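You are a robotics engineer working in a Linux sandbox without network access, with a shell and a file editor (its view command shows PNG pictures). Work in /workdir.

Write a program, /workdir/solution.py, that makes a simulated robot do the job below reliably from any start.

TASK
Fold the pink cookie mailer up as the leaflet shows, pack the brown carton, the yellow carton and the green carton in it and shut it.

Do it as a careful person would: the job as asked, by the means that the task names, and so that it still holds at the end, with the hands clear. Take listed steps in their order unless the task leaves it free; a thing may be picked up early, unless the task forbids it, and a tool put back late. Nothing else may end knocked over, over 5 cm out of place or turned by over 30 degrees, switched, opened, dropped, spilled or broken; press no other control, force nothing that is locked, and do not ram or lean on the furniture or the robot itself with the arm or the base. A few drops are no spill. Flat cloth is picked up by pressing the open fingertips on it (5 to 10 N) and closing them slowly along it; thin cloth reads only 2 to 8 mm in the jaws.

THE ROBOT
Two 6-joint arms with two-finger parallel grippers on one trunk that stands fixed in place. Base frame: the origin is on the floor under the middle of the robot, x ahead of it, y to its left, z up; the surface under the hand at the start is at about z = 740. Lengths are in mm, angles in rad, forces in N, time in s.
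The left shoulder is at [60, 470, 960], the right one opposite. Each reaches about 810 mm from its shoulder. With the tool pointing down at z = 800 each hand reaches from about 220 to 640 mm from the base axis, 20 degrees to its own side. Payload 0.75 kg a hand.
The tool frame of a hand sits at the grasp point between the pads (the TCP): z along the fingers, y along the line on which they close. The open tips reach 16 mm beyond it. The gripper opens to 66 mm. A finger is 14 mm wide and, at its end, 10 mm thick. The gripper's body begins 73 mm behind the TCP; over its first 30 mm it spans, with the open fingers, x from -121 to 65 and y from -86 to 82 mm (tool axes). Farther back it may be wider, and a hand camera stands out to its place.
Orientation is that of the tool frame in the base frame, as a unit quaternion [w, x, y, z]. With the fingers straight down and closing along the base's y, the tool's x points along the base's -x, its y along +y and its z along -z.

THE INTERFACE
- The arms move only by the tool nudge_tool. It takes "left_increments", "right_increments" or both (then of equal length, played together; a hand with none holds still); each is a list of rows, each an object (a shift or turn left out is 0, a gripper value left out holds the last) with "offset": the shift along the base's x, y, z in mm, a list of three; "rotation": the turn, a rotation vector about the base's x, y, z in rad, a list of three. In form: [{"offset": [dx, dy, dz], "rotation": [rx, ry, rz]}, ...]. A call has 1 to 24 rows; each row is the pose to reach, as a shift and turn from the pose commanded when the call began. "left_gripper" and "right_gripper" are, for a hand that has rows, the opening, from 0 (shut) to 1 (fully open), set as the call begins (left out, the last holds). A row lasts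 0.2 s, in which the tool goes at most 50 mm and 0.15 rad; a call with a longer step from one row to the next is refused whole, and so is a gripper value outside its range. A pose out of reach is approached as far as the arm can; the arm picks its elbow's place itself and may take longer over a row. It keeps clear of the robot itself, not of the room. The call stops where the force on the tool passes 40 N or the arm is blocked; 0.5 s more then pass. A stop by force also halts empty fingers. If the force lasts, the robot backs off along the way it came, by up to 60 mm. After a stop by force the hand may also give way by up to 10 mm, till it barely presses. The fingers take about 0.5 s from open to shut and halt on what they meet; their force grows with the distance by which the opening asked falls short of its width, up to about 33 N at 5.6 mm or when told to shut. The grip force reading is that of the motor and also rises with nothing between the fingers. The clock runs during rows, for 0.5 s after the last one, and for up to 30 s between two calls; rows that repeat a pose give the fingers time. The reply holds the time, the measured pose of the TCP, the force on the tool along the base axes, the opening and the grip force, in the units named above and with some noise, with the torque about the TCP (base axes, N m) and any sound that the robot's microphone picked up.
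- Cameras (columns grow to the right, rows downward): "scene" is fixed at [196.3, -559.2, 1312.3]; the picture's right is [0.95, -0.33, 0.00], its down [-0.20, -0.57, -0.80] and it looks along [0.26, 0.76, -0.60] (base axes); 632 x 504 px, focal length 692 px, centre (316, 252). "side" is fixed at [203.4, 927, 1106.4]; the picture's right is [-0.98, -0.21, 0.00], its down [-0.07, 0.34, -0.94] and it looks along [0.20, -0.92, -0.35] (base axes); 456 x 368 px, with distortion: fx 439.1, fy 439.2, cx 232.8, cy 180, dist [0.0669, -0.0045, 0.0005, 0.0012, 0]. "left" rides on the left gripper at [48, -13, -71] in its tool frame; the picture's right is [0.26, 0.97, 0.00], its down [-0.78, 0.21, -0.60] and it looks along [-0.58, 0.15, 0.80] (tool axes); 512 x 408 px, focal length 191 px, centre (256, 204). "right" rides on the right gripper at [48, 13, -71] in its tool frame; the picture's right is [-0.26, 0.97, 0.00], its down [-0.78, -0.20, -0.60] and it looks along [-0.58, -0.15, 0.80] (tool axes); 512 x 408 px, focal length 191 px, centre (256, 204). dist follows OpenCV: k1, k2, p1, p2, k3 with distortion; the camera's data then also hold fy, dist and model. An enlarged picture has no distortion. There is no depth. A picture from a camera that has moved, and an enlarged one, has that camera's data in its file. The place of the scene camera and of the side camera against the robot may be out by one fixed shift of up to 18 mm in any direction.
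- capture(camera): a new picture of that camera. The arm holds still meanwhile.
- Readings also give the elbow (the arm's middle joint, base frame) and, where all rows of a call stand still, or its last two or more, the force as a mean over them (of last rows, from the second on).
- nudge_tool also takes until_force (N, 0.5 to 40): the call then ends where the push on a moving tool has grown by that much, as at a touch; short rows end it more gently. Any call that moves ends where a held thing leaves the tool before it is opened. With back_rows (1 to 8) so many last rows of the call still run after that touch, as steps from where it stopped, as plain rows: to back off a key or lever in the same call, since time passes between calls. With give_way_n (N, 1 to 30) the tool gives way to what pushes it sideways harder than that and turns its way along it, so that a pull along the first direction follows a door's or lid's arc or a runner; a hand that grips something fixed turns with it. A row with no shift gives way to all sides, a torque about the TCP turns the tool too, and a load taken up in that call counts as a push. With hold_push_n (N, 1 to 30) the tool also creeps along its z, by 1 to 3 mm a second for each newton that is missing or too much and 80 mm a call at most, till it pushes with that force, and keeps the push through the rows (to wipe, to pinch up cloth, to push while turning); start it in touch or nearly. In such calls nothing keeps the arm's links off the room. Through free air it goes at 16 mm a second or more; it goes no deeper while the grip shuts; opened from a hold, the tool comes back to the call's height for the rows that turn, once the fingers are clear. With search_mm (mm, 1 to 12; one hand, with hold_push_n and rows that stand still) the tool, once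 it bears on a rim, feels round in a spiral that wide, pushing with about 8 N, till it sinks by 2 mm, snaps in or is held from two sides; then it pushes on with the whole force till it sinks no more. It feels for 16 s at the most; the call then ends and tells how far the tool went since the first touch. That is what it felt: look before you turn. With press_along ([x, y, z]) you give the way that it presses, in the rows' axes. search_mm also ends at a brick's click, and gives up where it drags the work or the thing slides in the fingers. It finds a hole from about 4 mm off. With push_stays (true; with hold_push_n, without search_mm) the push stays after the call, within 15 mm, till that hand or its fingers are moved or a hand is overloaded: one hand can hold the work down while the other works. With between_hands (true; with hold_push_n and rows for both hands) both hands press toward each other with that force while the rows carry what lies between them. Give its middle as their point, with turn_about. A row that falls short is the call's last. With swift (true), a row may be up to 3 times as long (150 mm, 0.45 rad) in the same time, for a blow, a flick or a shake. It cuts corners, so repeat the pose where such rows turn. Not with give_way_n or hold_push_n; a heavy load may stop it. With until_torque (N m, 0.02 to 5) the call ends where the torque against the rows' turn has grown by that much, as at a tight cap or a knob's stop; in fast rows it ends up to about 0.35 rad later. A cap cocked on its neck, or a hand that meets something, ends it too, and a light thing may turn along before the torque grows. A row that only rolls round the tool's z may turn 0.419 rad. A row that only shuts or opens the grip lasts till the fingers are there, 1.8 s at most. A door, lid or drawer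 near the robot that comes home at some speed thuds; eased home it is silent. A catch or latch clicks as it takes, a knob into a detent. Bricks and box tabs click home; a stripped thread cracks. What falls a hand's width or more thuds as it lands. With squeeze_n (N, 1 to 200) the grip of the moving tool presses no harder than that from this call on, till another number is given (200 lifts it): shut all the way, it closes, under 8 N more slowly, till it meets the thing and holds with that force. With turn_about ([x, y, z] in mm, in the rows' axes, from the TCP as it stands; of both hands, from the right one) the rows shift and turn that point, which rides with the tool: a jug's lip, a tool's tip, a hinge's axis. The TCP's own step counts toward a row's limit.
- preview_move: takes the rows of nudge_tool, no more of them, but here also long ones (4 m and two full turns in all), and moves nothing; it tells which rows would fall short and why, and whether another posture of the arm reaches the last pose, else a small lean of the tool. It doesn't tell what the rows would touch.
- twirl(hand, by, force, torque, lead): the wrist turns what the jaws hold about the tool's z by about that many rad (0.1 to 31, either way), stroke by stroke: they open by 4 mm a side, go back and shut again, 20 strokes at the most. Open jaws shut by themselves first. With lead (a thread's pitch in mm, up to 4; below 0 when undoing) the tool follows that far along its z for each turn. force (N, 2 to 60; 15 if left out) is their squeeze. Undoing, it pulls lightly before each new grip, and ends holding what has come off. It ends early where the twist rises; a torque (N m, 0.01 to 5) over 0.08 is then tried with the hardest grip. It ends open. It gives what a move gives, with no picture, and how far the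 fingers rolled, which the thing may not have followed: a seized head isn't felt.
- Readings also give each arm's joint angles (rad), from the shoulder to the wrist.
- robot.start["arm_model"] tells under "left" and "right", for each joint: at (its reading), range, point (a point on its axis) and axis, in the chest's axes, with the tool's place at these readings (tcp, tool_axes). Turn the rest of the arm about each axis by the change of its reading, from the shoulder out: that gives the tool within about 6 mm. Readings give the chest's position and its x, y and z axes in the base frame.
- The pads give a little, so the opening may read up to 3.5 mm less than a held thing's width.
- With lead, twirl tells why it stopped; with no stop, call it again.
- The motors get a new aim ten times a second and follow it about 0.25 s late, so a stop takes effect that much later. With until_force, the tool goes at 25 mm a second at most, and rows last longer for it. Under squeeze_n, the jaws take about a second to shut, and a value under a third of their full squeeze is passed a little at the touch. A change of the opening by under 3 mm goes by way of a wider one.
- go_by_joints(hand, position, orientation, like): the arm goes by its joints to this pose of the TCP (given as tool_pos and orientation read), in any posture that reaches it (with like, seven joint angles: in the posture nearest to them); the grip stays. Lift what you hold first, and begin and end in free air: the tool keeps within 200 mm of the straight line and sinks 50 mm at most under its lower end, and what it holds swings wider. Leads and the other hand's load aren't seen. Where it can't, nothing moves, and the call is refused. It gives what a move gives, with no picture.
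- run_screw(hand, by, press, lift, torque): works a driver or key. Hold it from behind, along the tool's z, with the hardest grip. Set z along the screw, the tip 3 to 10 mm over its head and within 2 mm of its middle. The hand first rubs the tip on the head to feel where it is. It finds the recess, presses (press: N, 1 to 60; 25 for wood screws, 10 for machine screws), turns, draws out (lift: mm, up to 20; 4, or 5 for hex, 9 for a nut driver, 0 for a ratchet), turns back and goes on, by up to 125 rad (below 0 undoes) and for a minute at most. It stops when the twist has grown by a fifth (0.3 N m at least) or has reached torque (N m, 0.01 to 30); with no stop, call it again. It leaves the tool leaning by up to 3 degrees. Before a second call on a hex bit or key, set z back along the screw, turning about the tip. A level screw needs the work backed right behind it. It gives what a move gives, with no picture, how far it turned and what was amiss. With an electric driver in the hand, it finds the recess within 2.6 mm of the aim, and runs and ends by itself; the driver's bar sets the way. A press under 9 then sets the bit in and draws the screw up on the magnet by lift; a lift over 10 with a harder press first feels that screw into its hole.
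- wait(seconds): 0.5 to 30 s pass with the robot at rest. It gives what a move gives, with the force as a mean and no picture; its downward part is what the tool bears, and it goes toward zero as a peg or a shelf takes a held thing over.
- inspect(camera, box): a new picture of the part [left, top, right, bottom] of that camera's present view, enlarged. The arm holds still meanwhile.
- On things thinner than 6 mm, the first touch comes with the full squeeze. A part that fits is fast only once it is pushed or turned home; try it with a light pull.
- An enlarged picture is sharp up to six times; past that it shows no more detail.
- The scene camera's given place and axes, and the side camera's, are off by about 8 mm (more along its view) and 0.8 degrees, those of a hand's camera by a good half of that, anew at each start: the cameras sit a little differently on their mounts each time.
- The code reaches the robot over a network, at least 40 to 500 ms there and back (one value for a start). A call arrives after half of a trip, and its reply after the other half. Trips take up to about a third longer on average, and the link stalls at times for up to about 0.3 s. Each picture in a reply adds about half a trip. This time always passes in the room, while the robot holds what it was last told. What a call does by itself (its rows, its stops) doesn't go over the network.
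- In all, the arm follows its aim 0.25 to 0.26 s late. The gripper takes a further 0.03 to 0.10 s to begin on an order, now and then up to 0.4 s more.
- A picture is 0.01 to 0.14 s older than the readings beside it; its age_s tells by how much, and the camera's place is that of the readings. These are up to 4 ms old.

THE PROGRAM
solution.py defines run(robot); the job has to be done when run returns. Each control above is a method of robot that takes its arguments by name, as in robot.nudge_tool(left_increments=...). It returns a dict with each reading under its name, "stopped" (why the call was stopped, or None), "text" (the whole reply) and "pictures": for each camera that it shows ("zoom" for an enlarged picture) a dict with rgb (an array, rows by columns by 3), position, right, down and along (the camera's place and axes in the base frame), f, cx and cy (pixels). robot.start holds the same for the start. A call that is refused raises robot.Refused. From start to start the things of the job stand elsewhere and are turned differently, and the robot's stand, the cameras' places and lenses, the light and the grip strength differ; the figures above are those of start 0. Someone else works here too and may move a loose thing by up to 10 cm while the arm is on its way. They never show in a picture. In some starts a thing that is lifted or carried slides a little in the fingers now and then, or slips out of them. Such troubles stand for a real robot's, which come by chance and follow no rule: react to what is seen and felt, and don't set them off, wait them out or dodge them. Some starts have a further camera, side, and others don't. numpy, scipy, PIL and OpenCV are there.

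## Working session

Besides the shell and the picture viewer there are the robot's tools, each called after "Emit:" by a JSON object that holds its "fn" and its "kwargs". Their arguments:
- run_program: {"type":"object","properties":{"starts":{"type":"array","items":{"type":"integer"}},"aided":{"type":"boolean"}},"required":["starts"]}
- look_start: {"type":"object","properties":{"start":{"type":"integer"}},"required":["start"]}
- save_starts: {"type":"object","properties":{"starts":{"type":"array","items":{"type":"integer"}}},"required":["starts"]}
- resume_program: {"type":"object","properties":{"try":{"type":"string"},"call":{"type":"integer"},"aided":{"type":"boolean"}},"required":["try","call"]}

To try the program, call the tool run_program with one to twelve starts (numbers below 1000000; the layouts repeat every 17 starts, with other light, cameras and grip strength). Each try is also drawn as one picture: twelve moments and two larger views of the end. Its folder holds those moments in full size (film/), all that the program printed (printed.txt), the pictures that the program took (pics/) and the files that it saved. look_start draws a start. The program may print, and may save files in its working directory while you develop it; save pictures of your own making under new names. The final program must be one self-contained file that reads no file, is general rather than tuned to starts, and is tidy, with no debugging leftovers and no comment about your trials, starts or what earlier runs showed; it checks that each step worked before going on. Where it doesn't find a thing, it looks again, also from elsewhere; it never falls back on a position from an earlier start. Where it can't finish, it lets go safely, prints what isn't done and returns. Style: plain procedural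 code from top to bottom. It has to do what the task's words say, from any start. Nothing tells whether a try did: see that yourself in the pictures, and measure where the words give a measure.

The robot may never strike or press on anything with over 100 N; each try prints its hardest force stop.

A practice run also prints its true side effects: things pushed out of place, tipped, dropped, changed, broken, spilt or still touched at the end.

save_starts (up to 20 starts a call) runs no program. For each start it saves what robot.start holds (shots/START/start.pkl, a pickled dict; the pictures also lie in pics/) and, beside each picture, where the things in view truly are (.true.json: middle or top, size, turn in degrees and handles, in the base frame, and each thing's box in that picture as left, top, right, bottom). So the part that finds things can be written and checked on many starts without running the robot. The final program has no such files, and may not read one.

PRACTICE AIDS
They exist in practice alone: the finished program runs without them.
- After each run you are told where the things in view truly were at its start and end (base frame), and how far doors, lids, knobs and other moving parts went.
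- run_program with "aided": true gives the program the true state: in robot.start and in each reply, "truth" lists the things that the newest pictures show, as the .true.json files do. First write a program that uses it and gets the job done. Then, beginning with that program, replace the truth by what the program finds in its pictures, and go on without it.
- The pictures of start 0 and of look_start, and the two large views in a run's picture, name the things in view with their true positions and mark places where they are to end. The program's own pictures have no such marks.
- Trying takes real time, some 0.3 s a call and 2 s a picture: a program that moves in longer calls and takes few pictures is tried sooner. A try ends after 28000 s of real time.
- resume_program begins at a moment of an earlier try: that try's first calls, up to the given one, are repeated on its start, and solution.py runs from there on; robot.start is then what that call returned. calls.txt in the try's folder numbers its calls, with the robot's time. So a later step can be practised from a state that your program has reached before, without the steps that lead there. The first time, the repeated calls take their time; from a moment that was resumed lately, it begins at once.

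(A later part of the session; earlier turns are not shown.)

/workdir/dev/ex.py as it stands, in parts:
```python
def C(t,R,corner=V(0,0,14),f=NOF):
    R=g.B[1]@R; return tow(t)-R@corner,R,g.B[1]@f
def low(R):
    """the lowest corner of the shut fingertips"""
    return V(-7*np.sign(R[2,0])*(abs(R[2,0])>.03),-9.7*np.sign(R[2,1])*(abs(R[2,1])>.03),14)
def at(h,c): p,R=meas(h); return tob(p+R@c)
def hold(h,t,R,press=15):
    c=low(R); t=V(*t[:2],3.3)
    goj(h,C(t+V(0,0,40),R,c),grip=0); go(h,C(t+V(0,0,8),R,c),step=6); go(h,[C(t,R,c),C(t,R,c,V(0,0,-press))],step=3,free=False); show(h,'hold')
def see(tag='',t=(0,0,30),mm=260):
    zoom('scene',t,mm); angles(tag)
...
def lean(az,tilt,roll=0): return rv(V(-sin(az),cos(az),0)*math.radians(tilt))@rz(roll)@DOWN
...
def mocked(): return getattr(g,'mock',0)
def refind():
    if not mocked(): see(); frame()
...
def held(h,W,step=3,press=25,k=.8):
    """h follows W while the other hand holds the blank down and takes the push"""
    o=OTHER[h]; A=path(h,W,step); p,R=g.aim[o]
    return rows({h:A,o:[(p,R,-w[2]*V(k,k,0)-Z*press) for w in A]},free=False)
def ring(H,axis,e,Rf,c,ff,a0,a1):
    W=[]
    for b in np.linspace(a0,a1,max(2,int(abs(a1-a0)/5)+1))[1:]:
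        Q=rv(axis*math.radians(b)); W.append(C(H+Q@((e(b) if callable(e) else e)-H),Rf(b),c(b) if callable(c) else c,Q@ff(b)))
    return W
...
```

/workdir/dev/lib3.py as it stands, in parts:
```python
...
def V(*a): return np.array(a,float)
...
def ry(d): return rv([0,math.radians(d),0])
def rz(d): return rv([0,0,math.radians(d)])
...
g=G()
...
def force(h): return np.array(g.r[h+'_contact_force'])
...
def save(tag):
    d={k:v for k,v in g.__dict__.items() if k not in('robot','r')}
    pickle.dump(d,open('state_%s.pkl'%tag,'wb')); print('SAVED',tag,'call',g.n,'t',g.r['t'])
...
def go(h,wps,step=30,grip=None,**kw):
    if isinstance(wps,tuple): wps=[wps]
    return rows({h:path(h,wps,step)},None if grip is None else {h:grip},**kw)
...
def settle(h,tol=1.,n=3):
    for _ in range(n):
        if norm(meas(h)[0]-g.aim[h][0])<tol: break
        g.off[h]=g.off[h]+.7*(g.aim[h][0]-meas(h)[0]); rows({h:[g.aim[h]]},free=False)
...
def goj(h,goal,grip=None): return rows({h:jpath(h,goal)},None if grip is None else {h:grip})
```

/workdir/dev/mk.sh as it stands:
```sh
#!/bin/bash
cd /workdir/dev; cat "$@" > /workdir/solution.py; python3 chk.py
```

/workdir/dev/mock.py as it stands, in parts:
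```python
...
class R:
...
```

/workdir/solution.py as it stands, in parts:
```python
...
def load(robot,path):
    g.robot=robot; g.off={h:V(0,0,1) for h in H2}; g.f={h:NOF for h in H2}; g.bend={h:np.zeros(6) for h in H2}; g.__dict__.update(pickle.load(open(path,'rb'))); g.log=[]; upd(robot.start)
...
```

```bash
cd /workdir/dev; cat cal2.py; cat vis1.py; cat coll.py; cat mock.py; cat chk.py; cat sh.sh; cat sheet.py; cat top2.py; ls ../runs | tail -20; ls ../start0/pics ../runs/055*
```

```text
def finger_marks(w):
    X=[];T=[];N=[]
    for s in (1,-1):
        a=V(4.9,s*(w/2+1.2),15); b=V(4.9,s*w/2,15); d=V(-4.9,s*w/2,15)
        for P0,P1 in ((a+V(*FS[:2],-1)*[1,s,1]*11,a),(b,d),(d,d+V(*FS[2:],-1)*[1,s,1]*16)):
            t=(P1-P0)/np.linalg.norm(P1-P0)
            for k in np.linspace(.08,.92,10): X.append(P0+(P1-P0)*k); T.append(t); N.append(X[-1]-V(0,s*(w/2+3.5),6))
    return np.array(X),np.array(T),np.array(N)
def blank_hits(c,R,t,span):
    M=pinkness(c['rgb']); Y=c['rgb'].astype(np.float32).mean(2)
    dark=Y<.45*np.median(Y[M>.06]) if (M>.06).any() else Y<60
    dark=cv2.dilate(cv2.morphologyEx(dark.astype(np.uint8),cv2.MORPH_OPEN,np.ones((9,9))),np.ones((5,5))).astype(np.float32)
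    X=PT@R.T+t; q,n=image_normals(c,X,TG@R.T,NR@R.T); off,st,before=edge_hits(M,q,n,span); tgt=q+n*off[:,None]
    ok=in_view(c,X,q)&(st>.025)&(before>.04)&(sample(dark,tgt[None])[0]<.5)
    return PT[ok],n[ok],tgt[ok]
def finger_hits(c,p,R,w):
    o=finger_offset(c,p,R,w)[0]; X,T,N=finger_marks(w); z=c['f']/190
    Y=-cv2.GaussianBlur(c['rgb'].astype(np.float32).mean(2),(0,0),.7)
    W=(X+o)@R.T+p; q,n=image_normals(c,W,T@R.T,N@R.T); off,st,_=edge_hits(Y,q,n,z); ok=(st>12)&in_view(c,W,q)
    return X[ok],n[ok]/z,(q+n*off[:,None])[ok]
SIG=np.r_[.015,.015,.015,.05,.05,.08,5,5,5,.01,.01,.01,1,1,1.5]
def bundle(views):
    t0,R0=g.B
    def res(x):
        out=[x[:15]/SIG*.7,x[15:30]/SIG*.7,x[30:]/V(50,50,2,20)*.7]; Rb=rz(x[33])@R0; tb=t0+x[30:33]
        for v in views:
            k=x[:15] if v['h']=='left' else x[15:30]; c=hand_cam(v['h'],v['q'],v['c'],k); X,n,tgt=v['hits']
            t,R=tfk(v['h'],v['q'],k) if v['fing'] else (tb,Rb)
            out.append(((proj(c,X@R.T+t)-tgt)*n).sum(1)*(1 if v['fing'] else .5))
        return np.concatenate(out)
    r=least_squares(res,np.r_[g.k['left'],g.k['right'],0,0,0,0],loss='soft_l1',f_scale=.5,x_scale=np.r_[SIG,SIG,10,10,2,1],max_nfev=25); x=r.x
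    g.k={'left':x[:15],'right':x[15:30]}; g.B=(t0+x[30:33],rz(x[33])@R0)
    for h in H2: g.aim[h]=meas(h)
    print('bundle',np.median(abs(r.fun))*2,x[30:]); [print('  ',k[:6]*1000,k[6:9],k[9:12]*1000,k[12:]) for k in g.k.values()]
def snap(h,box=None):
    r=cap(h) if box is None else call('inspect',camera=h,box=box)
    return hand_cam(h,jq(h),list(r['pictures'].values())[0],g.k[h])
def feasible(h,p,R,q=None,m=.12):
    q=tik(h,p,R,g.q[h] if q is None else q); rg=g.range[h]
    return norm(tfk(h,q)[0]-p)<.2 and (q>rg[:,0]+m).all() and (q<rg[:,1]-m).all() and q[2]>.3
def park(h): return V(330,SIDE[h]*380,1010),DOWN
def calibrate():
    rng=np.random.default_rng(1); views=[]
    for h in H2:
        s=SIDE[h]; go(OTHER[h],park(OTHER[h])); go(h,(V(330,s*100+30,960),DOWN))
        for tilt,lean,roll in [(0,0,0),(40,10,40),(15,-30,85),(-20,10,60),(10,-40,0),(45,-15,-40),(15,15,-85),(-15,-25,-50)]:
            for tries in range(2000):
                j=rng.normal(size=3)*tries/30
                R=rx(-s*(tilt+j[0]))@ry(lean+j[1])@rz(s*roll+j[2])@DOWN
                p=g.B[0]+V(rng.uniform(-80,100),s*rng.uniform(-80,220),rng.uniform(100,140))
                pts=[p+R@V(x,y,z) for x,y,z in [(-125,0,-110),(-125,0,-150),(65,0,-70),(0,90,-73),(0,-90,-73),(0,0,-220),(0,33,15),(0,-33,15)]]
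                if any(a[2]<800 or (a[0]<230 and a[2]<890) or a[0]>590 for a in pts): continue
                c=p+R@g.mount[h][0]; d=R@V(-.3,s*.08,.95); hit=tob(c+d*(740-c[2])/d[2])
                if -50<hit[0]<150 and abs(hit[1])<130 and solve(h,p,R) is not None and solve(h,p,R)[4]>.3: break
            goj(h,(p,R)); c=snap(h); q=jq(h); b=fit_flat(c,g.B[1],g.B[0])
            if b: views.append(dict(h=h,q=q,c=c,fing=0,hits=blank_hits(c,b[0],b[1],1.5)))
            if tilt in (0,10): views.append(dict(h=h,q=q,c=c,fing=1,hits=finger_hits(c,*meas(h),g.r[h+'_grip_width'])))
        c=snap(h,[170,120,345,260]); views.append(dict(h=h,q=jq(h),c=c,fing=1,hits=finger_hits(c,*meas(h),g.r[h+'_grip_width'])))
        goj(h,(V(330,s*100+30,960),DOWN))
    bundle(views)
def overlay(c,name,ang={},hands=()):
    im=cv2.resize(c['rgb'],None,fx=2,fy=2,interpolation=cv2.INTER_CUBIC)[...,::-1].copy(); F=panel_frames(ang)
    def poly(X,col):
        X=np.concatenate([np.linspace(a,b,max(2,int(norm(a-b)/3))) for a,b in zip(X,np.roll(X,-1,0))]); ok=(X-c['position'])@c['along']>10
        for q in proj(c,X[ok])*2: cv2.circle(im,(int(np.clip(q[0],-9,9999)),int(np.clip(q[1],-9,9999))),1,col,-1)
    for n,p in PANELS.items(): poly(tow(np.array([V(*a,T_CARD) for a in p[3]])@F[n][0].T+F[n][1]),(0,255,0))
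    for h in hands:
        p,R=meas(h); w=g.r[h+'_grip_width']/2
        for s in (1,-1): poly(np.array([V(7,s*w,13.8),V(-7,s*w,13.8),V(-7,s*(w+9.7),13.8),V(7,s*(w+9.7),13.8)])@R.T+p,(0,255,255))
    cv2.imwrite('ov_%s.png'%name,im)
from scipy.optimize import least_squares
def cam_axes(c): return np.array([c['right'],c['down'],c['along']])
def pinkness(rgb):
    f=cv2.GaussianBlur(rgb.astype(np.float32),(0,0),.7); return (f[...,0]+f[...,2]-2*f[...,1])/(f.sum(2)+150)
def edge_hits(img,q,n,span,half=1.5):
    """strongest fall of img along n near each q: offset, strength, value before"""
    k=int(round(half*4)); s=np.arange(-span-half,span+half+.01,.25)
    m=sample(img,q[:,None]+n[:,None]*s[None,:,None]); d=m[:,:-2*k]-m[:,2*k:]
    j=d.argmax(1); i=np.arange(len(j))
    w=np.clip(d-.7*d[i,j][:,None],0,None)*(abs(np.arange(d.shape[1])-j[:,None])<8)
    return (w*s[k:-k]).sum(1)/(w.sum(1)+1e-9),d[i,j],m[i,j]
def in_view(c,X,q,m=3):
    H,W=c['rgb'].shape[:2]
    return ((X-c['position'])@c['along']>20)&(q[...,0]>m)&(q[...,0]<W-m)&(q[...,1]>m)&(q[...,1]<H-m)
def image_normals(c,X,T,N):
    q=proj(c,X); t=proj(c,X+T*.5)-q; n=np.stack([t[:,1],-t[:,0]],1)
    n*=np.sign((n*(proj(c,X+N*.5)-q)).sum(1))[:,None]
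    return q,n/(np.linalg.norm(n,axis=1)[:,None]+1e-9)
def finger_offset(c,p,R,w):
    """where the fingertips truly are in the camera's view: shift in tool axes"""
    Y=-cv2.GaussianBlur(c['rgb'].astype(np.float32).mean(2),(0,0),.7); X=[];T=[];N=[]
    for s in (1,-1):
        a=V(4.9,s*(w/2+1.2),15); b=V(4.9,s*w/2,15); d=V(-4.9,s*w/2,15)
        for P0,P1 in ((a+V(*FS[:2],-1)*[1,s,1]*11,a),(b,d),(d,d+V(*FS[2:],-1)*[1,s,1]*16)):
            t=(P1-P0)/np.linalg.norm(P1-P0)
            for k in np.linspace(.08,.92,10): X.append(P0+(P1-P0)*k); T.append(t); N.append(X[-1]-V(0,s*(w/2+3.5),6))
    X,T,N=(np.array(v)@R.T for v in (X,T,N)); X+=p; z=c['f']/190
    def score(o):
        q,n=image_normals(c,X+R@o,T,N); return np.minimum(sample(Y,(q-2.2*z*n)[None])-sample(Y,(q+2.2*z*n)[None]),40).mean()
    side=R.T@np.array([c['right'],c['down'],c['along']]).T
    o=max((side@V(a,b,d) for a in np.arange(-10,10.1,1.25) for b in np.arange(-10,10.1,1.25) for d in (-6,0,6)),key=score)
    for span in (3,1.5,1):
        q,n=image_normals(c,X+R@o,T,N); off,st,_=edge_hits(Y,q,n,span*z); ok=(st>12)&in_view(c,X,q); tgt=q+n*off[:,None]
        r=least_squares(lambda x:((proj(c,X+R@x)-tgt)*n).sum(1)[ok]/z,o,loss='cauchy',f_scale=.3); o=r.x
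    return o,(abs(r.fun)<.5).sum()/len(X),np.median(abs(r.fun))
FS=[.204,.452,-.398,.105]
PT=np.array([r[1] for r in RIM if not r[3]]); NR=np.array([r[2] for r in RIM if not r[3]]); TG=np.cross(NR,[0,0,1])
def fit_flat(c,R,t,coarse=9):
    M=pinkness(c['rgb']); Y=c['rgb'].astype(np.float32).mean(2); C=c['position']
    dark=Y<.45*np.median(Y[M>.06]) if (M>.06).any() else Y<60
    dark=cv2.dilate(cv2.morphologyEx(dark.astype(np.uint8),cv2.MORPH_OPEN,np.ones((9,9))),np.ones((5,5))).astype(np.float32)
    starts=[(R,t)]
    if coarse:
        S=cv2.GaussianBlur(np.where(dark>0,0,np.where((M>.035),1.,-1.)).astype(np.float32),(0,0),2)
        Xi=(PT-NR*6)[::2]@R.T+t; Xo=(PT+NR*8)[::2]@R.T+t; ks=np.arange(-coarse,coarse+.1,1.5); A=cam_axes(c); piv=C+60*c['along']
        W=np.radians([(a,b,d) for a in ks for b in ks for d in ks[::2]])@A; Q=Rot.from_rotvec(W).as_matrix()
        def val(X):
            X=np.einsum('kij,nj->kni',Q,X-C)+C; q=proj(c,X); return sample(S,q)*in_view(c,X,q)
        a,b=val(Xi),val(Xo); sc=(np.minimum(a,-b)).sum(1); starts=[]
        for k in np.argsort(-sc)[:3]: starts.append((Q[k]@R,Q[k]@(t-C)+C))
    best=None
    for R,t in starts:
        for sp in (10,7,5,3,2,1.5):
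            X=PT@R.T+t; q,n=image_normals(c,X,TG@R.T,NR@R.T); off,st,before=edge_hits(M,q,n,sp); tgt=q+n*off[:,None]
            ok=in_view(c,X,q)&(st>.025)&(before>.04)&(sample(dark,tgt[None])[0]<.5)
            if ok.sum()<20: break
            cen=X[ok].mean(0); Xk=X[ok]-cen
            r=least_squares(lambda x:np.r_[((proj(c,Xk@rv(x[3:]/200).T+cen+x[:3])-tgt[ok])*n[ok]).sum(1),x*.02],np.zeros(6),loss='cauchy',f_scale=max(.4,sp/5))
            Qk=rv(r.x[3:]/200); R=Qk@R; t=Qk@(t-cen)+cen+r.x[:3]
        else:
            good=(abs(r.fun[:-6])<.6).sum()
            if best is None or good>best[2]:
                J=r.jac[:-6]; best=(R,t,good,ok.sum(),J,cen)
    return best
def hand_boxes(h,w):
    B=[]
    for s in (1,-1):
        for z0,z1,x0,x1,t in ((0,14,-9,8,9.7),(-15,0,-15,11,13),(-32,-15,-22,15,19),(-57,-32,-30,27,27),(-73,-57,-22,20,27)):
            B.append(('tip' if z1==14 else 'finger',(x0,min(s*w/2,s*(w/2+t)),z0),(x1,max(s*w/2,s*(w/2+t)),z1)))
    y=-13*SIDE[h]
    return B+[('rail',(-24,-82,-97),(20,82,-73)),('plate',(-42,-82,-101),(32,82,-95)),('cam',(20,y-13,-93),(65,y+13,-68)),('d405',(-121,-23,-138),(-68,23,-93)),('mount',(-70,-20,-136),(-40,20,-112)),('body',(-44,-24,-132),(16,24,-86)),('wrist',(-32,-32,-235),(32,32,-130))]
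def box_points(lo,hi,step=9):
    ax=[np.linspace(a,b,max(2,math.ceil((b-a)/step)+1)) for a,b in zip(lo,hi)]; X=np.stack(np.meshgrid(*ax),-1).reshape(-1,3)
    return X[((X==lo)|(X==hi)).sum(1)>=2]
_HP={}
def hand_points(h,w):
    k=(h,round(w))
    if k not in _HP:
        B=hand_boxes(h,w); X=[box_points(np.array(b[1],float),np.array(b[2],float)) for b in B]; _HP[k]=(np.vstack(X),np.concatenate([[b[0]]*len(x) for b,x in zip(B,X)]))
    return _HP[k]
def to_boxes(X,B):
    lo=np.array([b[1] for b in B]); hi=np.array([b[2] for b in B]); d=np.maximum(lo-X[:,None],X[:,None]-hi)
    return np.linalg.norm(np.maximum(d,0),axis=2)+np.minimum(d.max(2),0)
_PP={}
for n_,p_ in PANELS.items():
    poly_=np.array(p_[3],np.float32); lo_,hi_=poly_.min(0),poly_.max(0)
    pts_=[(u,v) for u in np.arange(lo_[0]+3,hi_[0],6) for v in np.arange(lo_[1]+3,hi_[1],6) if cv2.pointPolygonTest(poly_,(float(u),float(v)),False)>0]
    pts_+=[tuple(x) for a,b in zip(poly_,np.roll(poly_,-1,0)) for x in np.linspace(a,b,max(2,int(norm(a-b)/4)))]
    _PP[n_]=np.c_[np.array(pts_),np.full(len(pts_),1.2)]
def clearance(pose,w,ang,only=None):
    """pose: hand -> (p,R). Returns {pair: distance}"""
    out={}; F=panel_frames(ang); W={}
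    for h in pose:
        X,N=hand_points(h,w[h]); W[h]=X@pose[h][1].T+pose[h][0]
    for h in pose:
        if only and h not in only: continue
        X,N=hand_points(h,w[h]); p,R=pose[h]; B=hand_boxes(h,w[h]); o=OTHER[h]; m=N!='tip'
        i=W[h][m][:,2].argmin()
        if N[m][i]!='finger' or W[h][m][i,2]<741: out[h[0]+':'+N[m][i]+'-table']=W[h][m][i,2]-742.5
        d=to_boxes(W[h],[('',(-200,-560,775),(187,560,848))])[:,0]; out[h[0]+':'+N[d.argmin()]+'-stand']=d.min()
        d=(getattr(g,'leaf',600)+(W[h][:,2]-740)*.25-W[h][:,0]); out[h[0]+':'+N[d.argmin()]+'-leaflet']=d.min()
        if o in pose:
            for a,b in ((h,o),(o,h)):
                Bb=hand_boxes(b,w[b]); d=to_boxes((W[a]-pose[b][0])@pose[b][1],Bb); i,j=np.unravel_index(d.argmin(),d.shape); nm={a:hand_points(a,w[a])[1][i],b:Bb[j][0]}
                k='l:%s-r:%s'%(nm['left'],nm['right']); out[k]=min(out.get(k,99),d.min())
        for n,X in _PP.items():
            d=to_boxes((tow(X@F[n][0].T+F[n][1])-p)@R,B).min(0)-1.2
            for j in np.where(d<6)[0]:
                if abs(F[n][0][2,2])>.999 and F[n][1][2]<1 and B[j][0] in('tip','finger'): continue
                k=h[0]+':'+B[j][0]+'-'+n; out[k]=min(out.get(k,99),d[j])
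    return out
def vet(ps):
    n=max(len(v) for v in ps.values()); worst={}; ang=getattr(g,'ang',{}); A=getattr(g,'ang_path',None); g.ang_path=None
    for i in sorted(set(np.linspace(0,n-1,min(n,14)).round().astype(int))):
        pose={h:(ps[h][min(i,len(ps[h])-1)][:2] if h in ps else g.aim[h]) for h in H2}
        for k,d in clearance(pose,g.w,ang|(A((i+1)/n) if A else {}),ps).items():
            if d<(12 if '-r:' in k or 'stand' in k or 'leaflet' in k else 6 if 'table' in k else 3) and d<worst.get(k,(99,))[0]: worst[k]=(d,i)
    if A: g.ang=ang|A(1)
    if worst: print('   VET',g.n,getattr(g,'what',''),' '.join('%s %.0f@%d/%d'%(k,d,i,n) for k,(d,i) in worst.items()))
    for h,v in ps.items():
        q=g.q[h]; rg=g.range[h]
        for i,w in enumerate(v):
            q2=tik(h,w[0],w[1],q)
            if norm(tfk(h,q2)[0]-w[0])>.5 or (q2<rg[:,0]+.05).any() or (q2>rg[:,1]-.05).any() or q2[2]<.2 or np.abs(q2-q).max()>.35: print('   REACH',g.n,getattr(g,'what',''),h,i,n,np.round(q2,2).tolist()); break
            q=q2
_rows=rows
def rows(ps,grip=None,**kw):
    if grip: g.w.update(grip)
    if getattr(g,'mock',0): vet(ps)
    return _rows(ps,grip,**kw)
"""Runs solution.py on an ideal kinematic robot: only for vetting paths."""
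import sys,pickle,numpy as np
ns={}; exec(compile(open('/workdir/solution.py').read(),'solution.py','exec'),ns); g=ns['g']; g.mock=1
from scipy.spatial.transform import Rotation as Rot
class R:
    Refused=Exception
    def __init__(s): s.start=pickle.load(open('/workdir/shots/12/start.pkl','rb')); s.t=0
    def reply(s):
        r=dict(s.start); r['text']=''; r['t']=s.t
        for h in ns['H2']:
            q=ns['tik'](h,*g.aim[h],g.q[h]); p,M=ns['fk'](h,q); x,y,z,w=Rot.from_matrix(M).as_quat()
            r[h+'_tool_pos']=p; r[h+'_orientation']=[w,x,y,z]; r[h+'_joint angles']=np.insert(q,2,0); r[h+'_grip_width']=g.w[h]
        return r
    def nudge_tool(s,**k): s.t+=.9+.2*len(k.get('left_increments') or k['right_increments']); return s.reply()
    def inspect(s,**k): s.t+=.4; return s.reply()
    capture=wait=go_by_joints=inspect
import os; os.chdir('/tmp'); r=R()
ld=ns['load']
def load(robot,path): ld(robot,path); g.mock=1; ns['upd'](robot.reply())
ns['load']=load; ns['show']=ns['angles']=lambda *a,**k:None
ns['main'](r); print('mock time %.0f s, calls %d'%(r.t,g.n))
import dis,builtins,types,sys
src=open('/workdir/solution.py').read(); code=compile(src,'solution.py','exec'); ns={}; exec(code,ns)
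def walk(c):
    for i in dis.get_instructions(c):
        if i.opname=='LOAD_GLOBAL' and i.argval not in ns and not hasattr(builtins,i.argval): print('UNDEFINED',i.argval,'in',c.co_name)
    for k in c.co_consts:
        if isinstance(k,types.CodeType): walk(k)
walk(code)
#!/bin/bash
# sheet of the pictures of the newest (or given) run: sh.sh cols width [run] [pattern]
cd /workdir; d=${3:-$(ls -d runs/*/ | tail -1)}; python3 dev/sheet.py v/a.png ${1:-4} ${2:-400} $(ls $d/pics/*${4:-}*.png | grep -v '/000_' | tail -${5:-24})
import sys
from PIL import Image, ImageDraw
def sheet(files,out,cols=3,w=632,labels=None):
    ims=[Image.open(f).convert('RGB') for f in files]
    h=max(int(i.height*w/i.width) for i in ims)
    rows=(len(ims)+cols-1)//cols
    S=Image.new('RGB',(cols*w,rows*h))
    for k,i in enumerate(ims):
        i=i.resize((w,int(i.height*w/i.width)),Image.LANCZOS)
        d=ImageDraw.Draw(i); d.text((3,3),labels[k] if labels else '/'.join(files[k].split('/')[-3:]),fill=(255,255,0))
        S.paste(i,((k%cols)*w,(k//cols)*h))
    S.save(out)
if __name__=='__main__':
    sheet(sys.argv[4:],sys.argv[1],int(sys.argv[2]),int(sys.argv[3]))
import json,sys
exec(open('lib3.py').read()); exec(open('model.py').read())
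tiles=[]
for s in range(17):
    st=pickle.load(open(f'../shots/{s}/start.pkl','rb')); c=st['pictures']['scene']
    ys,xs=np.meshgrid(np.arange(520,-600,-2.6),np.arange(760,120,-2.6)); X=np.stack([xs,ys,xs*0+740],-1)
    c={k:np.array(v) for k,v in c.items()}; q=proj(c,X).astype(np.float32); im=cv2.remap(c['rgb'],q[...,0],q[...,1],cv2.INTER_LINEAR)[...,::-1].copy()
    px=lambda x,y:(int((520-y)/2.6),int((760-x)/2.6))
    for x in (200,400,550): cv2.line(im,px(x,520),px(x,-600),(0,255,255),1)
    for y in (300,0,-300): cv2.line(im,px(760,y),px(120,y),(0,255,255),1)
    import glob
    T={}
    for f in glob.glob(f'../shots/{s}/**/*.true.json',recursive=True):
        d=json.load(open(f)); d=d if isinstance(d,list) else d.get('things',d)
        for t in d: T[t['name']]=t
    print(s,[(k[0],*map(int,v['centre'][:2])) for k,v in T.items() if 'carton' in k and 'centre' in v],'|',sorted([tuple(map(int,v['centre'][1::-1])) for k,v in T.items() if 'carton' not in k and 'mailer' not in k and 'centre' in v and v['centre'][1]<0])[-2:])
    cv2.putText(im,str(s),(5,25),0,.9,(0,0,255),2); tiles.append(im)
tiles+=[tiles[0]*0]*3
cv2.imwrite('../v/a.png',np.vstack([np.hstack(tiles[i:i+4]) for i in range(0,20,4)]))
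036_start12
037_start12
038_start12
039_start12
040_start12
041_start12
042_start12
043_start12
044_start12
045_start12
046_start12
047_start12
048_start12
049_start12
050_start12
051_start12
052_start12
053_start12
054_start12
055_start12
../runs/055_start12:
calls.txt
film
film.png
log.pkl
pics
printed.txt
solution.py
state_ear.pkl
state_scooped.pkl

../start0/pics:
000_left.json
000_left.png
000_right.json
000_right.png
000_scene.json
000_scene.png
000_side.json
000_side.png
```

View /workdir/start0/pics/000_scene.png

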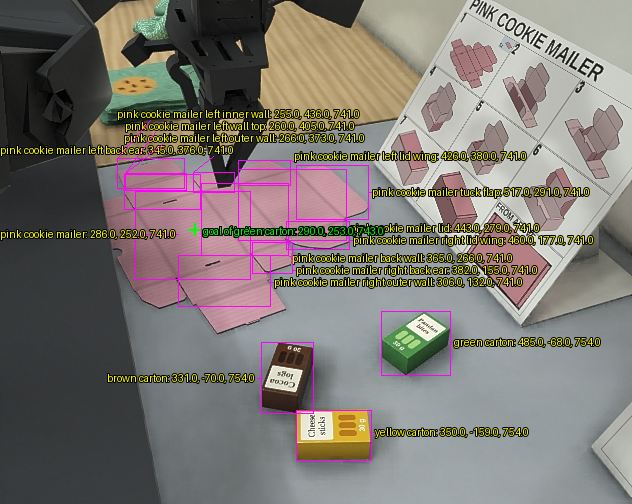

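View /workdir/runs/055_start12/film.png

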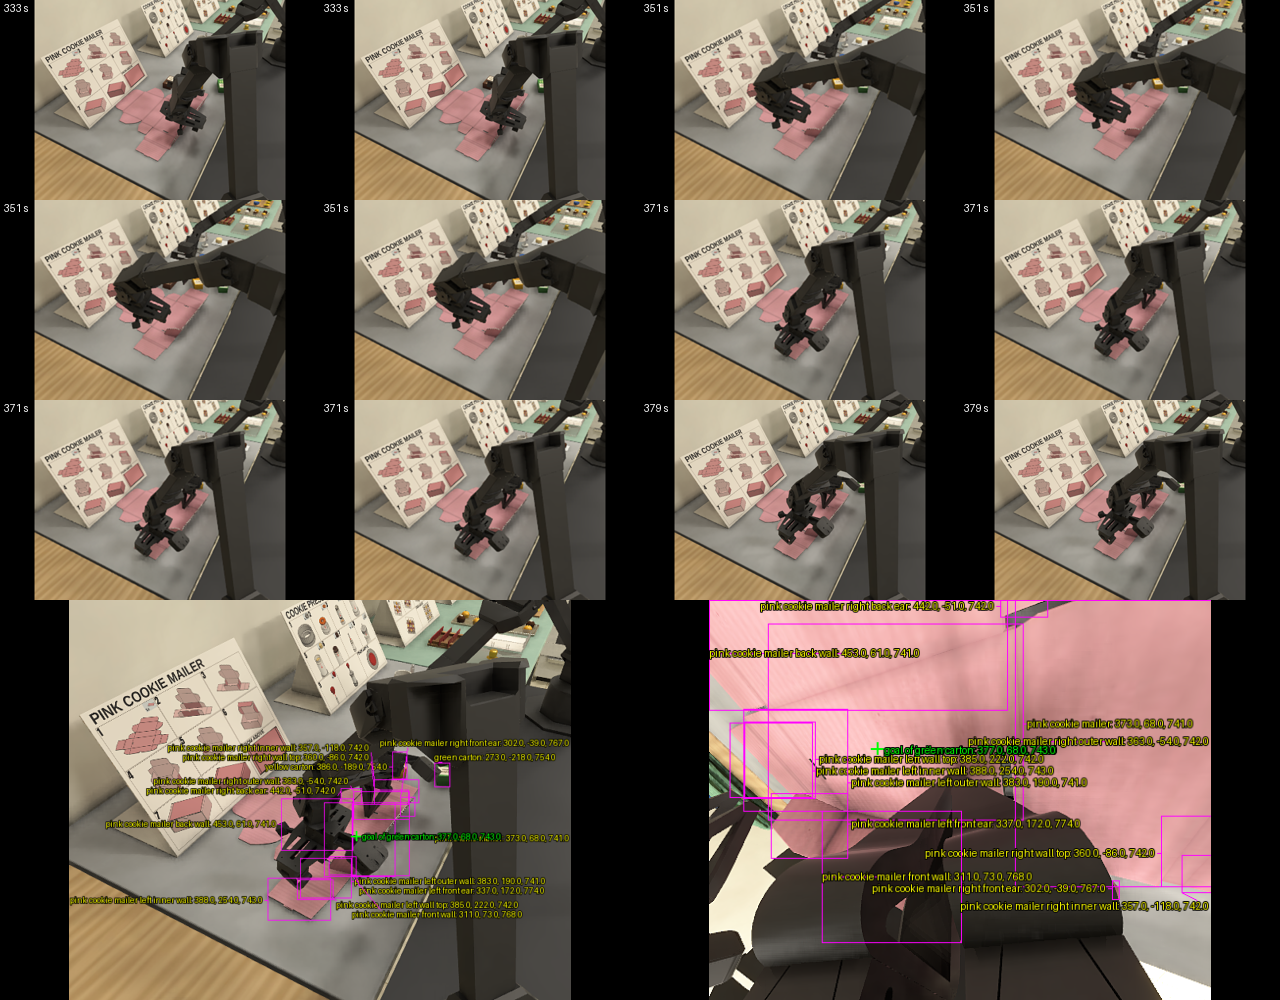

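```bash
cd /workdir; cat runs/055_start12/printed.txt; tail -25 runs/055_start12/calls.txt | cut -c1-150; ls pics v | head -50
```

```text
145  ANG fw=73 [370.0, 69.0, 741.0] -3.0 0
148 ear in ANG fw=74 lfe=116 [373.0, 69.0, 741.0] -5.0 0
150 ear out ANG fw=68 lfe=60 [373.0, 69.0, 741.0] -5.0 0
157 hold r tip [ -2.5 -62.    5.1] err [-2.4 -0.5 -2.7] F [ 1.9  4.9 18.7] w 0.0 26.0 
158  ANG fw=68 lfe=60 [373.0, 68.0, 741.0] -5.0 0
SAVED ear call 159 t 365.7
down [-25.2 220.3   0.6] [-0.  -1.6 16. ]
push [-26.4 214.5   0.5] [-0.2  9.4  2. ]
lifted 21.850344602618698 112.49451000093194 [ 0.1  0.3 -3.1]
166  ANG fw=68 lfe=60 liw=1 lwt=1 [373.0, 68.0, 741.0] -5.0 0
SAVED scooped call 166 t 378.1
142 333.8 s wait
143 333.1 s inspect
144 334.7 s nudge_tool
145 335.0 s inspect
146 337.0 s nudge_tool
147 342.2 s nudge_tool
148 342.6 s inspect
149 344.8 s nudge_tool
150 345.2 s inspect
151 347.2 s nudge_tool
152 349.6 s nudge_tool
153 351.2 s nudge_tool
154 354.5 s nudge_tool
155 355.9 s nudge_tool
156 358.0 s nudge_tool
157 360.7 s nudge_tool
158 361.0 s inspect
159 365.7 s nudge_tool
160 367.1 s nudge_tool
161 368.9 s nudge_tool
162 370.5 s nudge_tool
163 372.2 s nudge_tool
164 374.6 s nudge_tool
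165 378.1 s nudge_tool
166 378.5 s inspect
pics:

v:
a.png
```

```bash
cd /workdir/dev; for r in 050 051 052 053; do echo == $r; sed -n '/^def main/,$p' ../runs/${r}_start12/solution.py; cat ../runs/${r}_start12/printed.txt; done; python3 - <<'E'
import pickle,numpy as np
s=pickle.load(open('/workdir/shots/12/start.pkl','rb')); print(np.round(s['arm_model']['left']['range'],2).tolist())
E
```

```text
== 050
def main(robot):
    load(robot,'/workdir/runs/043_start12/state_work.pkl'); g.leaf=650
    hold('right',V(35,-45,5),lean(-90,32,90),22); refind()
    h='left'; d=V(-1,0,0); e=V(-108.8,40,1.); R=ry(-3)@lean(90,25,-90); H=V(-51.4,0,1.5)
    c=V(low(R)[0],-33*np.sign(R[0,1]),14)
    goj(h,C(e+d*10+Z*40,R,c),grip=66); go(h,C(e+d*9+Z*8,R,c),step=6); go(h,C(e+d*5+Z*3,R,c),step=2)
    held(h,[C(e+d*3,R,c,-Z*4),C(e-d*1.5,R,c,-Z*4-d*9)],press=22); print(at(h,c),force(h))
    a0=0
    for a in (20,40,60,75,90):
        held(h,ring(H,V(0,1,0),lambda b:e-d*(1.5+min(b*.1,6)),lambda b:R,c,lambda b:-d*np.interp(b,[40,80],[9,0])+Z*min(4.5,.5+b*.3),a0,a),4,22); a0=a
        r=(at(h,c)-H); print(a,at(h,c),'at %.1f r %.1f'%(math.degrees(math.atan2(r[2],-r[0])),norm(r[::2])),g.B[1].T@force(h),tob(tip('right'))); see('',(-50,0,30),150)
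        if g.T['front wall']['now']<a*.3 and not mocked(): return
    save('up')
    p,R=g.aim[h]; held(h,[(p+g.B[1]@V(-40,0,0),R)],4); see('',(-50,0,30),150); call('wait',seconds=10); see('',(-50,0,30),150)
70 hold r tip [ 34.3 -39.1   6.1] err [-0.7  0.  -0.9] F [ 7.1  5.6 21.4] w 0.1 26.0 
71  ANG  [364.0, 70.0, 741.0] 7.0 0
[-111.1   40.7    0.7] [-17.4   3.7   7.5]
20 [-105.8   44.6   14.5] at 13.4 r 56.0 [-15.8   3.9  -4.6] [ 34.4 -39.2   6.5]
77  ANG fw=14 [367.0, 71.0, 742.0] 5.0 0
40 [-97.9  46.8  27.2] at 28.9 r 53.1 [-18.3   8.4  -0.7] [ 34.8 -39.6   6.5]
79  ANG fw=28 [368.0, 71.0, 741.0] 4.0 0
60 [-67.2  41.4  46.6] at 70.7 r 47.8 [-0.6  0.5 -3.1] [ 35.2 -40.9   6.7]
81  ANG fw=12 [369.0, 70.0, 741.0] 3.0 0
== 051
def main(robot):
    load(robot,'/workdir/runs/043_start12/state_work.pkl'); g.leaf=650
    hold('right',V(35,-45,5),lean(-90,32,90),22); refind()
    h='left'; d=V(-1,0,0); e=V(-108.8,40,1.); R=ry(-3)@lean(90,25,-90); H=V(-51.4,0,1.5)
    c=V(low(R)[0],-33*np.sign(R[0,1]),14)
    goj(h,C(e+d*10+Z*40,R,c),grip=66); go(h,C(e+d*9+Z*8,R,c),step=6); go(h,C(e+d*5+Z*3,R,c),step=2)
    held(h,[C(e+d*3,R,c,-Z*4),C(e-d*1.5,R,c,-Z*4-d*9)],press=22); print(at(h,c),force(h))
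    a0=0
    for a in (20,40,60,75,90):
        held(h,ring(H,V(0,1,0),lambda b:e-d*(1.5+min(b*.1,6)),lambda b:R,c,lambda b:-d*np.interp(b,[40,80],[9,0])+Z*min(4.5,.5+b*.3),a0,a),4,22); a0=a
        r=(at(h,c)-H); print(a,at(h,c),'at %.1f r %.1f'%(math.degrees(math.atan2(r[2],-r[0])),norm(r[::2])),g.B[1].T@force(h),tob(tip('right'))); see('',(-50,0,30),150)
        if a==40: break
    go(h,C(V(-118,36,30),R,c),step=6); refind(); go(h,C(V(-116,30,2),R,c),step=6)
    def to(b,low=9): return C(H+V(-57.4*cos(b),min(62,30+b*.5),57.4*sin(b)-low),R,c)
    held(h,[to(b,min(9,57*sin(b)-1)) for b in range(12,50,6)],5,22); see('',(-50,0,30),150); save('half')
    for a in (60,75,90,100,110,120,130):
        held(h,[to(b) for b in range(max(48,a-30),min(a,90)+1,6)]+([C(H+V(48*math.tan(math.radians(a-90))*cos(a-90),62,48*cos(a-90)),R,c)] if a>90 else []),7,22); see('%d'%a,(-50,0,30),150); print(at(h,c),g.B[1].T@force(h))
        held(h,[C(at(h,c)*V(0,1,1)+V(-51.4-57*cos(min(a,90)-35),0,-6),R,c)],8,22); see('   free',(-50,0,30),150)
    call('wait',seconds=20); see('',(-50,0,30),150); save('up')
70 hold r tip [ 33.4 -38.6   6. ] err [-1.5  0.4 -1. ] F [ 8.3  7.5 21.7] w 0.1 26.0 
71  ANG  [364.0, 70.0, 741.0] 7.0 0
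[-94.2  40.5   4.4] [-5.7  2.5  6. ]
20 [-83.7  41.6  23.6] at 34.3 r 39.2 [-0.8 -0.1 -3.5] [ 33.4 -38.3   7. ]
77  ANG  [363.0, 70.0, 741.0] 7.0 0
40 [-75.6  43.4  36.1] at 55.0 r 42.2 [-1.2  0.5 -2.9] [ 32.5 -38.9   6.3]
79  ANG  [363.0, 70.0, 741.0] 7.0 0
81  ANG  [363.0, 69.0, 741.0] 7.0 0
84  ANG  [363.0, 69.0, 741.0] 6.0 0
SAVED half call 84 t 200.2
86 60 ANG  [363.0, 69.0, 741.0] 6.0 0
[-79.2  59.4  43.3] [ 0.3  0.6 -2.4]
88    free ANG  [363.0, 69.0, 741.0] 6.0 0
90 75 ANG  [363.0, 69.0, 741.0] 6.0 0
[-68.5  61.2  46.8] [-2.4  1.  -0.5]
92    free ANG  [363.0, 69.0, 741.0] 6.0 0
94 90 ANG  [363.0, 69.0, 741.0] 6.0 0
[-50.8  61.5  49.7] [-2.9  2.8  0.1]
96    free ANG  [363.0, 69.0, 741.0] 6.0 0
98 100 ANG  [363.0, 69.0, 741.0] 6.0 0
[-41.9  62.7  48.7] [-2.9  2.8  1.2]
100    free ANG  [364.0, 69.0, 741.0] 7.0 0
102 110 ANG  [364.0, 69.0, 741.0] 7.0 0
[-33.9  61.5  47.1] [-3.  3.  1.]
104    free ANG  [364.0, 70.0, 741.0] 7.0 0
106 120 ANG  [364.0, 70.0, 741.0] 7.0 0
[-26.9  61.6  43.4] [-3.1  3.   0.9]
108    free ANG  [364.0, 70.0, 741.0] 7.0 0
110 130 ANG  [364.0, 70.0, 741.0] 7.0 0
[-19.1  62.   38. ] [-3.2  2.5  0.8]
112    free ANG  [364.0, 70.0, 741.0] 7.0 0
114  ANG  [364.0, 69.0, 741.0] 7.0 0
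SAVED up call 114 t 259.6
== 052
def main(robot):
    load(robot,'/workdir/runs/043_start12/state_work.pkl'); g.leaf=650
    hold('right',V(35,-45,5),lean(-90,32,90),22); refind()
    h='left'; d=V(-1,0,0); R=ry(-3)@lean(90,25,-90); H=V(-51.4,0,1.5)
    a,c=scoop(h,V(-51.4,36,0),d,57.4,R,42,lift=6); see('',(-50,0,30),150)
    held(h,[C(V(-116,36,25),R,c)],6,22); refind(); go(h,C(V(-116,30,3),R,c),step=6)
    def to(b,low=9): return C(H+V(-57.4*cos(b),min(62,30+b*.5),57.4*sin(b)-low),R,c)
    held(h,[to(b,min(9,57*sin(b)-2)) for b in range(12,50,6)],5,22); see('',(-50,0,30),150); save('half')
    if g.T['front wall']['now']<25 and not mocked(): return
    for a in (60,75,90,100,110,120):
        held(h,[to(b) for b in range(max(48,a-30),min(a,90)+1,6)]+([C(H+V(48*sin(a-90),62,48*cos(a-90)),R,c)] if a>90 else []),7,22); see('%d'%a,(-50,0,30),150); print(at(h,c),g.B[1].T@force(h))
        held(h,[C(at(h,c)*V(0,1,1)+V(-51.4-57*cos(min(a,90)-35),0,-6),R,c)],8,22); see('   free',(-50,0,30),150)
    call('wait',seconds=20); see('',(-50,0,30),150); save('up')
70 hold r tip [ 34.8 -37.9   6.5] err [-0.2  1.2 -0.5] F [ 8.2  8.4 20.1] w 0.1 25.6 
71  ANG  [364.0, 69.0, 741.0] 7.0 0
down [-114.6   34.7    1.2] [ 1.4 -0.1 10.7]
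push [-111.7   36.    -0. ] [-17.8   2.4   3.1]
lifted 38.30577204402064 56.23756097018444 [-17.8  10.4   4.2]
81  ANG fw=53 [367.0, 70.0, 741.0] 5.0 0
83  ANG fw=24 [366.0, 70.0, 741.0] 5.0 0
86  ANG fw=38 [370.0, 71.0, 742.0] 2.0 0
SAVED half call 86 t 202.9
88 60 ANG fw=24 [372.0, 71.0, 741.0] 1.0 0
[-79.1  59.4  42.6] [-0.8  0.5 -2.4]
90    free ANG fw=24 [372.0, 71.0, 741.0] 1.0 0
92 75 ANG fw=24 [372.0, 71.0, 741.0] 1.0 0
[-68.7  61.1  47.8] [-2.6  2.8  1.2]
94    free ANG fw=24 [372.0, 71.0, 741.0] 1.0 0
96 90 ANG fw=24 [372.0, 71.0, 741.0] 1.0 0
[-50.1  60.5  51.4] [-4.1  2.8  1.4]
98    free ANG fw=24 [372.0, 71.0, 741.0] 1.0 0
100 100 ANG fw=24 [372.0, 71.0, 741.0] 1.0 0
[-42.5  61.1  50. ] [-3.9  2.5  1.6]
102    free ANG fw=24 [372.0, 71.0, 741.0] 1.0 0
104 110 ANG fw=24 [372.0, 71.0, 741.0] 1.0 0
[-34.5  60.9  47.4] [-3.6  3.2  0.7]
106    free ANG fw=24 [372.0, 71.0, 741.0] 1.0 0
108 120 ANG fw=24 [372.0, 71.0, 741.0] 1.0 0
[-27.1  60.7  43.7] [-2.9  3.3  0.7]
110    free ANG fw=24 [372.0, 71.0, 741.0] 1.0 0
112  ANG fw=24 [372.0, 71.0, 741.0] 1.0 0
SAVED up call 112 t 255.9
== 053
def main(robot):
    load(robot,'/workdir/runs/052_start12/state_up.pkl'); g.leaf=650; g.ang={'front':24}
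    h='left'; d=V(-1,0,0); R=ry(-3)@lean(90,35,-90); H=V(-51.4,0,1.5); c=V(low(R)[0],-33,14)
    p,R0=g.aim['right']; go2(C(V(-110,45,50),R,c),[(p,R0),(p+Z*15,R0)],step=6,free=False); refind()
    Rh=lean(-90,33,90); ch=low(Rh); t=V(5,-40,3.3)
    go('right',C(t+Z*8,Rh,ch),step=6); go('right',[C(t,Rh,ch),C(t,Rh,ch,-Z*22)],step=3,free=False)
    go(h,[C(V(-112,45,45),R,c),C(V(-112,45,12),R,c)],step=8)
    def to(b,f): 
        z=min(57.4*sin(b)-10,38); return C(V(-51.4-(57.4*cos(b) if b<90 else z/math.tan(math.radians(b))),45,z),R,c,V(f,0,0)+Z*(4 if b<50 else 0))
    b0=24
    for a in (60,75,90,100,110,120):
        held(h,[to(b,np.interp(b,[b0,b0+12,90],[0,9,11])) for b in list(range(b0,a,6))+[a]],6,22); see('%d'%a,(-50,0,30),150); print(at(h,c),g.B[1].T@force(h))
        b0=max(24,int(a*.4)); held(h,[to(b0-6,0)],8,22); see('   free',(-50,0,30),150); print(g.B[1].T@force(h))
    call('wait',seconds=20); see('',(-50,0,30),150); save('up')
114  ANG fw=17 [371.0, 71.0, 742.0] 1.0 0
119 60 ANG fw=74 row=1 [372.0, 69.0, 741.0] 0.0 0
[-68.   44.7  44.2] [-6.6  1.3  4.1]
121    free ANG fw=37 row=1 [372.0, 69.0, 741.0] 0.0 0
[-0.1 -0.5  1. ]
123 75 ANG fw=92 row=1 [370.0, 69.0, 741.0] -1.0 0
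[-52.8  45.3  43.4] [-6.7  2.6  2.6]
125    free ANG fw=46 row=1 [370.0, 69.0, 741.0] -1.0 0
[0.7 0.2 1.6]
127 90 ANG fw=111 row=1 [369.0, 69.0, 741.0] -1.0 0
[-40.3  46.4  41. ] [-8.2  1.   0.8]
129    free ANG fw=57 row=1 [369.0, 69.0, 741.0] -1.0 0
[ 2.8 -2.3 -2.8]
131 100 ANG fw=121 row=1 [369.0, 70.0, 741.0] -1.0 0
[-32.1  47.6  41.6] [-7.4  1.9  1.3]
133    free ANG fw=64 row=1 [369.0, 70.0, 741.0] -1.0 0
[ 3.6 -2.4 -2.5]
135 110 ANG fw=126 row=1 [369.0, 70.0, 741.0] -1.0 0
[-25.1  47.6  42.6] [-9.7  3.7  2.7]
137    free ANG fw=70 row=1 [368.0, 70.0, 741.0] -1.0 0
[ 3.1 -3.  -3.2]
139 120 ANG fw=128 [369.0, 69.0, 741.0] -3.0 0
[-22.7  47.5  41.1] [-15.3   6.4   4.2]
141    free ANG fw=73 [369.0, 69.0, 741.0] -3.0 0
[ 2.8 -2.4 -3. ]
143  ANG fw=73 [370.0, 69.0, 741.0] -3.0 0
SAVED up call 143 t 333.8
[[-3.05, 3.05], [-1.82, 1.22], [0.0, 0.0], [0.03, 3.11], [-3.05, 3.05], [-1.83, 2.2], [-3.05, 3.05]]
```

```bash
cd /workdir/dev; cat > e.py <<'E'
def arc_state(h,c,H,d):
    r=at(h,c)-H; return math.degrees(math.atan2(r[2],r@d)),math.hypot(r[2],r@d)
def main(robot):
    load(robot,'/workdir/runs/043_start12/state_work.pkl'); g.leaf=650
    hold('right',V(10,-10,5),lean(-90,32,90),22); refind()
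    h='left'; d=V(.94,.345,0); e=V(194.8,101.7,1.); H=V(51.4,0,1.2); axis=V(0,-1,0); g.what='lid'
    Rf=lambda b:rz(20)@ry(3)@lean(90,np.interp(b,[25,60],[8,25]),-90); R=Rf(0); c=V(low(R)[0],33*np.sign(R[:,1]@d),14)
    goj(h,C(e+d*9+Z*35,R,c),grip=66); go(h,C(e+d*8+Z*7,R,c),step=7); go(h,C(e+d*7+Z*3,R,c),step=2); settle(h)
    go(h,[C(e+d*7,R,c),C(e+d*7,R,c,-Z*5)],step=2,free=False); print('down',at(h,c),g.B[1].T@force(h))
    push=6
    held(h,[C(e,R,c,-Z*5-d*3),C(e-d*1.5,R,c,-Z*4-d*push)],3,22); print('push',at(h,c),g.B[1].T@force(h)); save('pushed')
    a0=0
    for a in (8,20,40,60,80):
        held(h,ring(H,axis,lambda b:e-d*np.interp(b,[55,80],[1.5,12]),Rf,c,lambda b:-d*np.interp(b,[55,80],[push,0])+Z*min(2,b/3),a0,a),5,22); a0=a
        print(a,at(h,c),'at %.1f r %.1f'%arc_state(h,c,H,V(1,0,0)),g.B[1].T@force(h)); see('',(120,40,40),170)
        if g.T['back wall']['now']<a*.3 and not mocked(): return
    save('lid80')
E
./mk.sh lib3.py model.py vis1.py cal2.py coll.py ex.py e.py; python3 mock.py | grep -E 'VET|REACH|mock|Err'
```

```text
mock time 36 s, calls 85
```

Emit:
{"fn": "resume_program", "kwargs": {"try": "043_start12", "call": 67, "aided": true}}

```text
start 12: the program ran to its end; ended at 189 s after 11 calls; force stops 0; side effects: order box is still touched; picture: runs/056_start12/film.png
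truly, at the start (base frame, mm): pink cookie mailer middle [359.0, 110.0, 741.0], turned -81.0 degrees; brown carton middle [499.0, -126.0, 754.0], turned -180.0 degrees; pink cookie mailer inside top [363.0, 111.0, 743.0], turned -81.0 degrees; yellow carton middle [381.0, -163.0, 754.0], turned 39.0 degrees; green carton middle [273.0, -218.0, 754.0], turned 24.0 degrees; orange star disc middle [368.0, -436.0, 760.0], turned -90.0 degrees; blue clover disc middle [448.0, -436.0, 760.0], turned -90.0 degrees; pink cookie mailer right inner wall middle [386.0, -74.0, 741.0], turned to -0.0 degrees (shut 90.0, open 0.0); wooden disc rest middle [368.0, -436.0, 749.0], turned -90.0 degrees; yellow flower disc middle [288.0, -436.0, 760.0], turned -90.0 degrees; pink cookie mailer right wall top middle [382.0, -43.0, 741.0], turned to -0.0 degrees (shut 90.0, open 0.0); pink cookie mailer front wall middle [279.0, 99.0, 741.0], turned to 0.0 degrees (shut 90.0, open 0.0); red press knob middle [543.0, -436.0, 754.0], turned -90.0 degrees; pink cookie mailer left front ear middle [264.0, 210.0, 741.0], turned to -0.0 degrees (shut 90.0, open 0.0); pink cookie mailer right outer wall middle [377.0, -11.0, 741.0], turned to -0.0 degrees (shut 90.0, open 0.0); pink cookie mailer right front ear middle [297.0, -12.0, 741.0], turned to -0.0 degrees (shut 90.0, open 0.0)
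truly, at the end (base frame, mm): pink cookie mailer middle [363.0, 68.0, 741.0], turned -82.0 degrees; brown carton middle [499.0, -126.0, 754.0], turned -180.0 degrees; pink cookie mailer inside top [367.0, 68.0, 743.0], turned -82.0 degrees; yellow carton middle [386.0, -189.0, 754.0], turned 33.0 degrees; green carton middle [273.0, -218.0, 754.0], turned 24.0 degrees; pink cookie mailer left lid wing middle [508.0, 191.0, 742.0], turned to 1.2 degrees (shut 90.0, open 0.0); pink cookie mailer back wall middle [443.0, 78.0, 742.0], turned to 0.3 degrees (shut 90.0, open 0.0); pink cookie mailer lid middle [521.0, 89.0, 742.0], turned to 0.0 degrees (shut 90.0, open 0.0); pink cookie mailer left back ear middle [427.0, 189.0, 742.0], turned to 0.3 degrees (shut 90.0, open 0.0); pink cookie mailer front wall middle [284.0, 57.0, 742.0], turned to 0.2 degrees (shut 90.0, open 0.0); pink cookie mailer right outer wall middle [380.0, -54.0, 742.0], turned to 0.1 degrees (shut 90.0, open 0.0); pink cookie mailer tuck flap middle [596.0, 99.0, 742.0], turned to -1.1 degrees (shut 90.0, open 0.0); pink cookie mailer right back ear middle [457.0, -33.0, 742.0], turned to 0.1 degrees (shut 90.0, open 0.0); pink cookie mailer left outer wall middle [347.0, 189.0, 742.0], turned to 0.0 degrees (shut 90.0, open 0.0); pink cookie mailer right front ear middle [300.0, -54.0, 742.0], turned to 0.2 degrees (shut 90.0, open 0.0); pink cookie mailer right wall top middle [384.0, -86.0, 742.0], turned to 0.3 degrees (shut 90.0, open 0.0)
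truly, parts that move: pink cookie mailer right inner wall turns from 90 (shut) to 0 (open) degrees: -0 at the start, -0 to -0 on the way, -0 at the end; pink cookie mailer right wall top turns from 90 (shut) to 0 (open) degrees: -0 at the start, -0 to 0.3 on the way, 0.3 at the end; pink cookie mailer front wall turns from 90 (shut) to 0 (open) degrees: 0 at the start, 0 to 0.2 on the way, 0.2 at the end; pink cookie mailer left front ear turns from 90 (shut) to 0 (open) degrees: -0 at the start, -0 to 0.3 on the way, 0.3 at the end; pink cookie mailer right outer wall turns from 90 (shut) to 0 (open) degrees: -0 at the start, -0 to 0.1 on the way, 0.1 at the end; pink cookie mailer right front ear turns from 90 (shut) to 0 (open) degrees: -0 at the start, -0 to 0.2 on the way, 0.2 at the end; pink cookie mailer left inner wall turns from 90 (shut) to 0 (open) degrees: 0 at the start, 0 to 0 on the way, 0 at the end; pink cookie mailer left wall top turns from 90 (shut) to 0 (open) degrees: 0 at the start, 0 to 0 on the way, 0 at the end
70 hold r tip [10.3 -3.4  6. ] err [ 0.4  0.6 -1.1] F [ 3.8  5.6 20.7] w 0.1 25.6 
71  ANG  [364.0, 69.0, 741.0] 7.0 0
down [201.1 103.9   0.5] [ 0.7  0.2 12.2]
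push [193.5 101.5   0.7] [12.3 -2.6 -0.2]
SAVED pushed call 76 t 186.4
8 [180.6  91.9  15.7] at 6.4 r 130.0 [ 2.6 -2.3 -2.6]
78  ANG llw=1 tf=-1 [363.0, 68.0, 741.0] 8.0 0
```

```bash
cd /workdir; dev/sh.sh 2 600; tail -12 runs/056_start12/calls.txt
```

```text
67 165.7 s inspect
68 169.9 s nudge_tool
69 172.0 s nudge_tool
70 174.8 s nudge_tool
71 175.1 s inspect
72 179.2 s nudge_tool
73 181.2 s nudge_tool
74 182.6 s nudge_tool
75 184.2 s nudge_tool
76 186.4 s nudge_tool
77 188.3 s nudge_tool
78 188.7 s inspect
```

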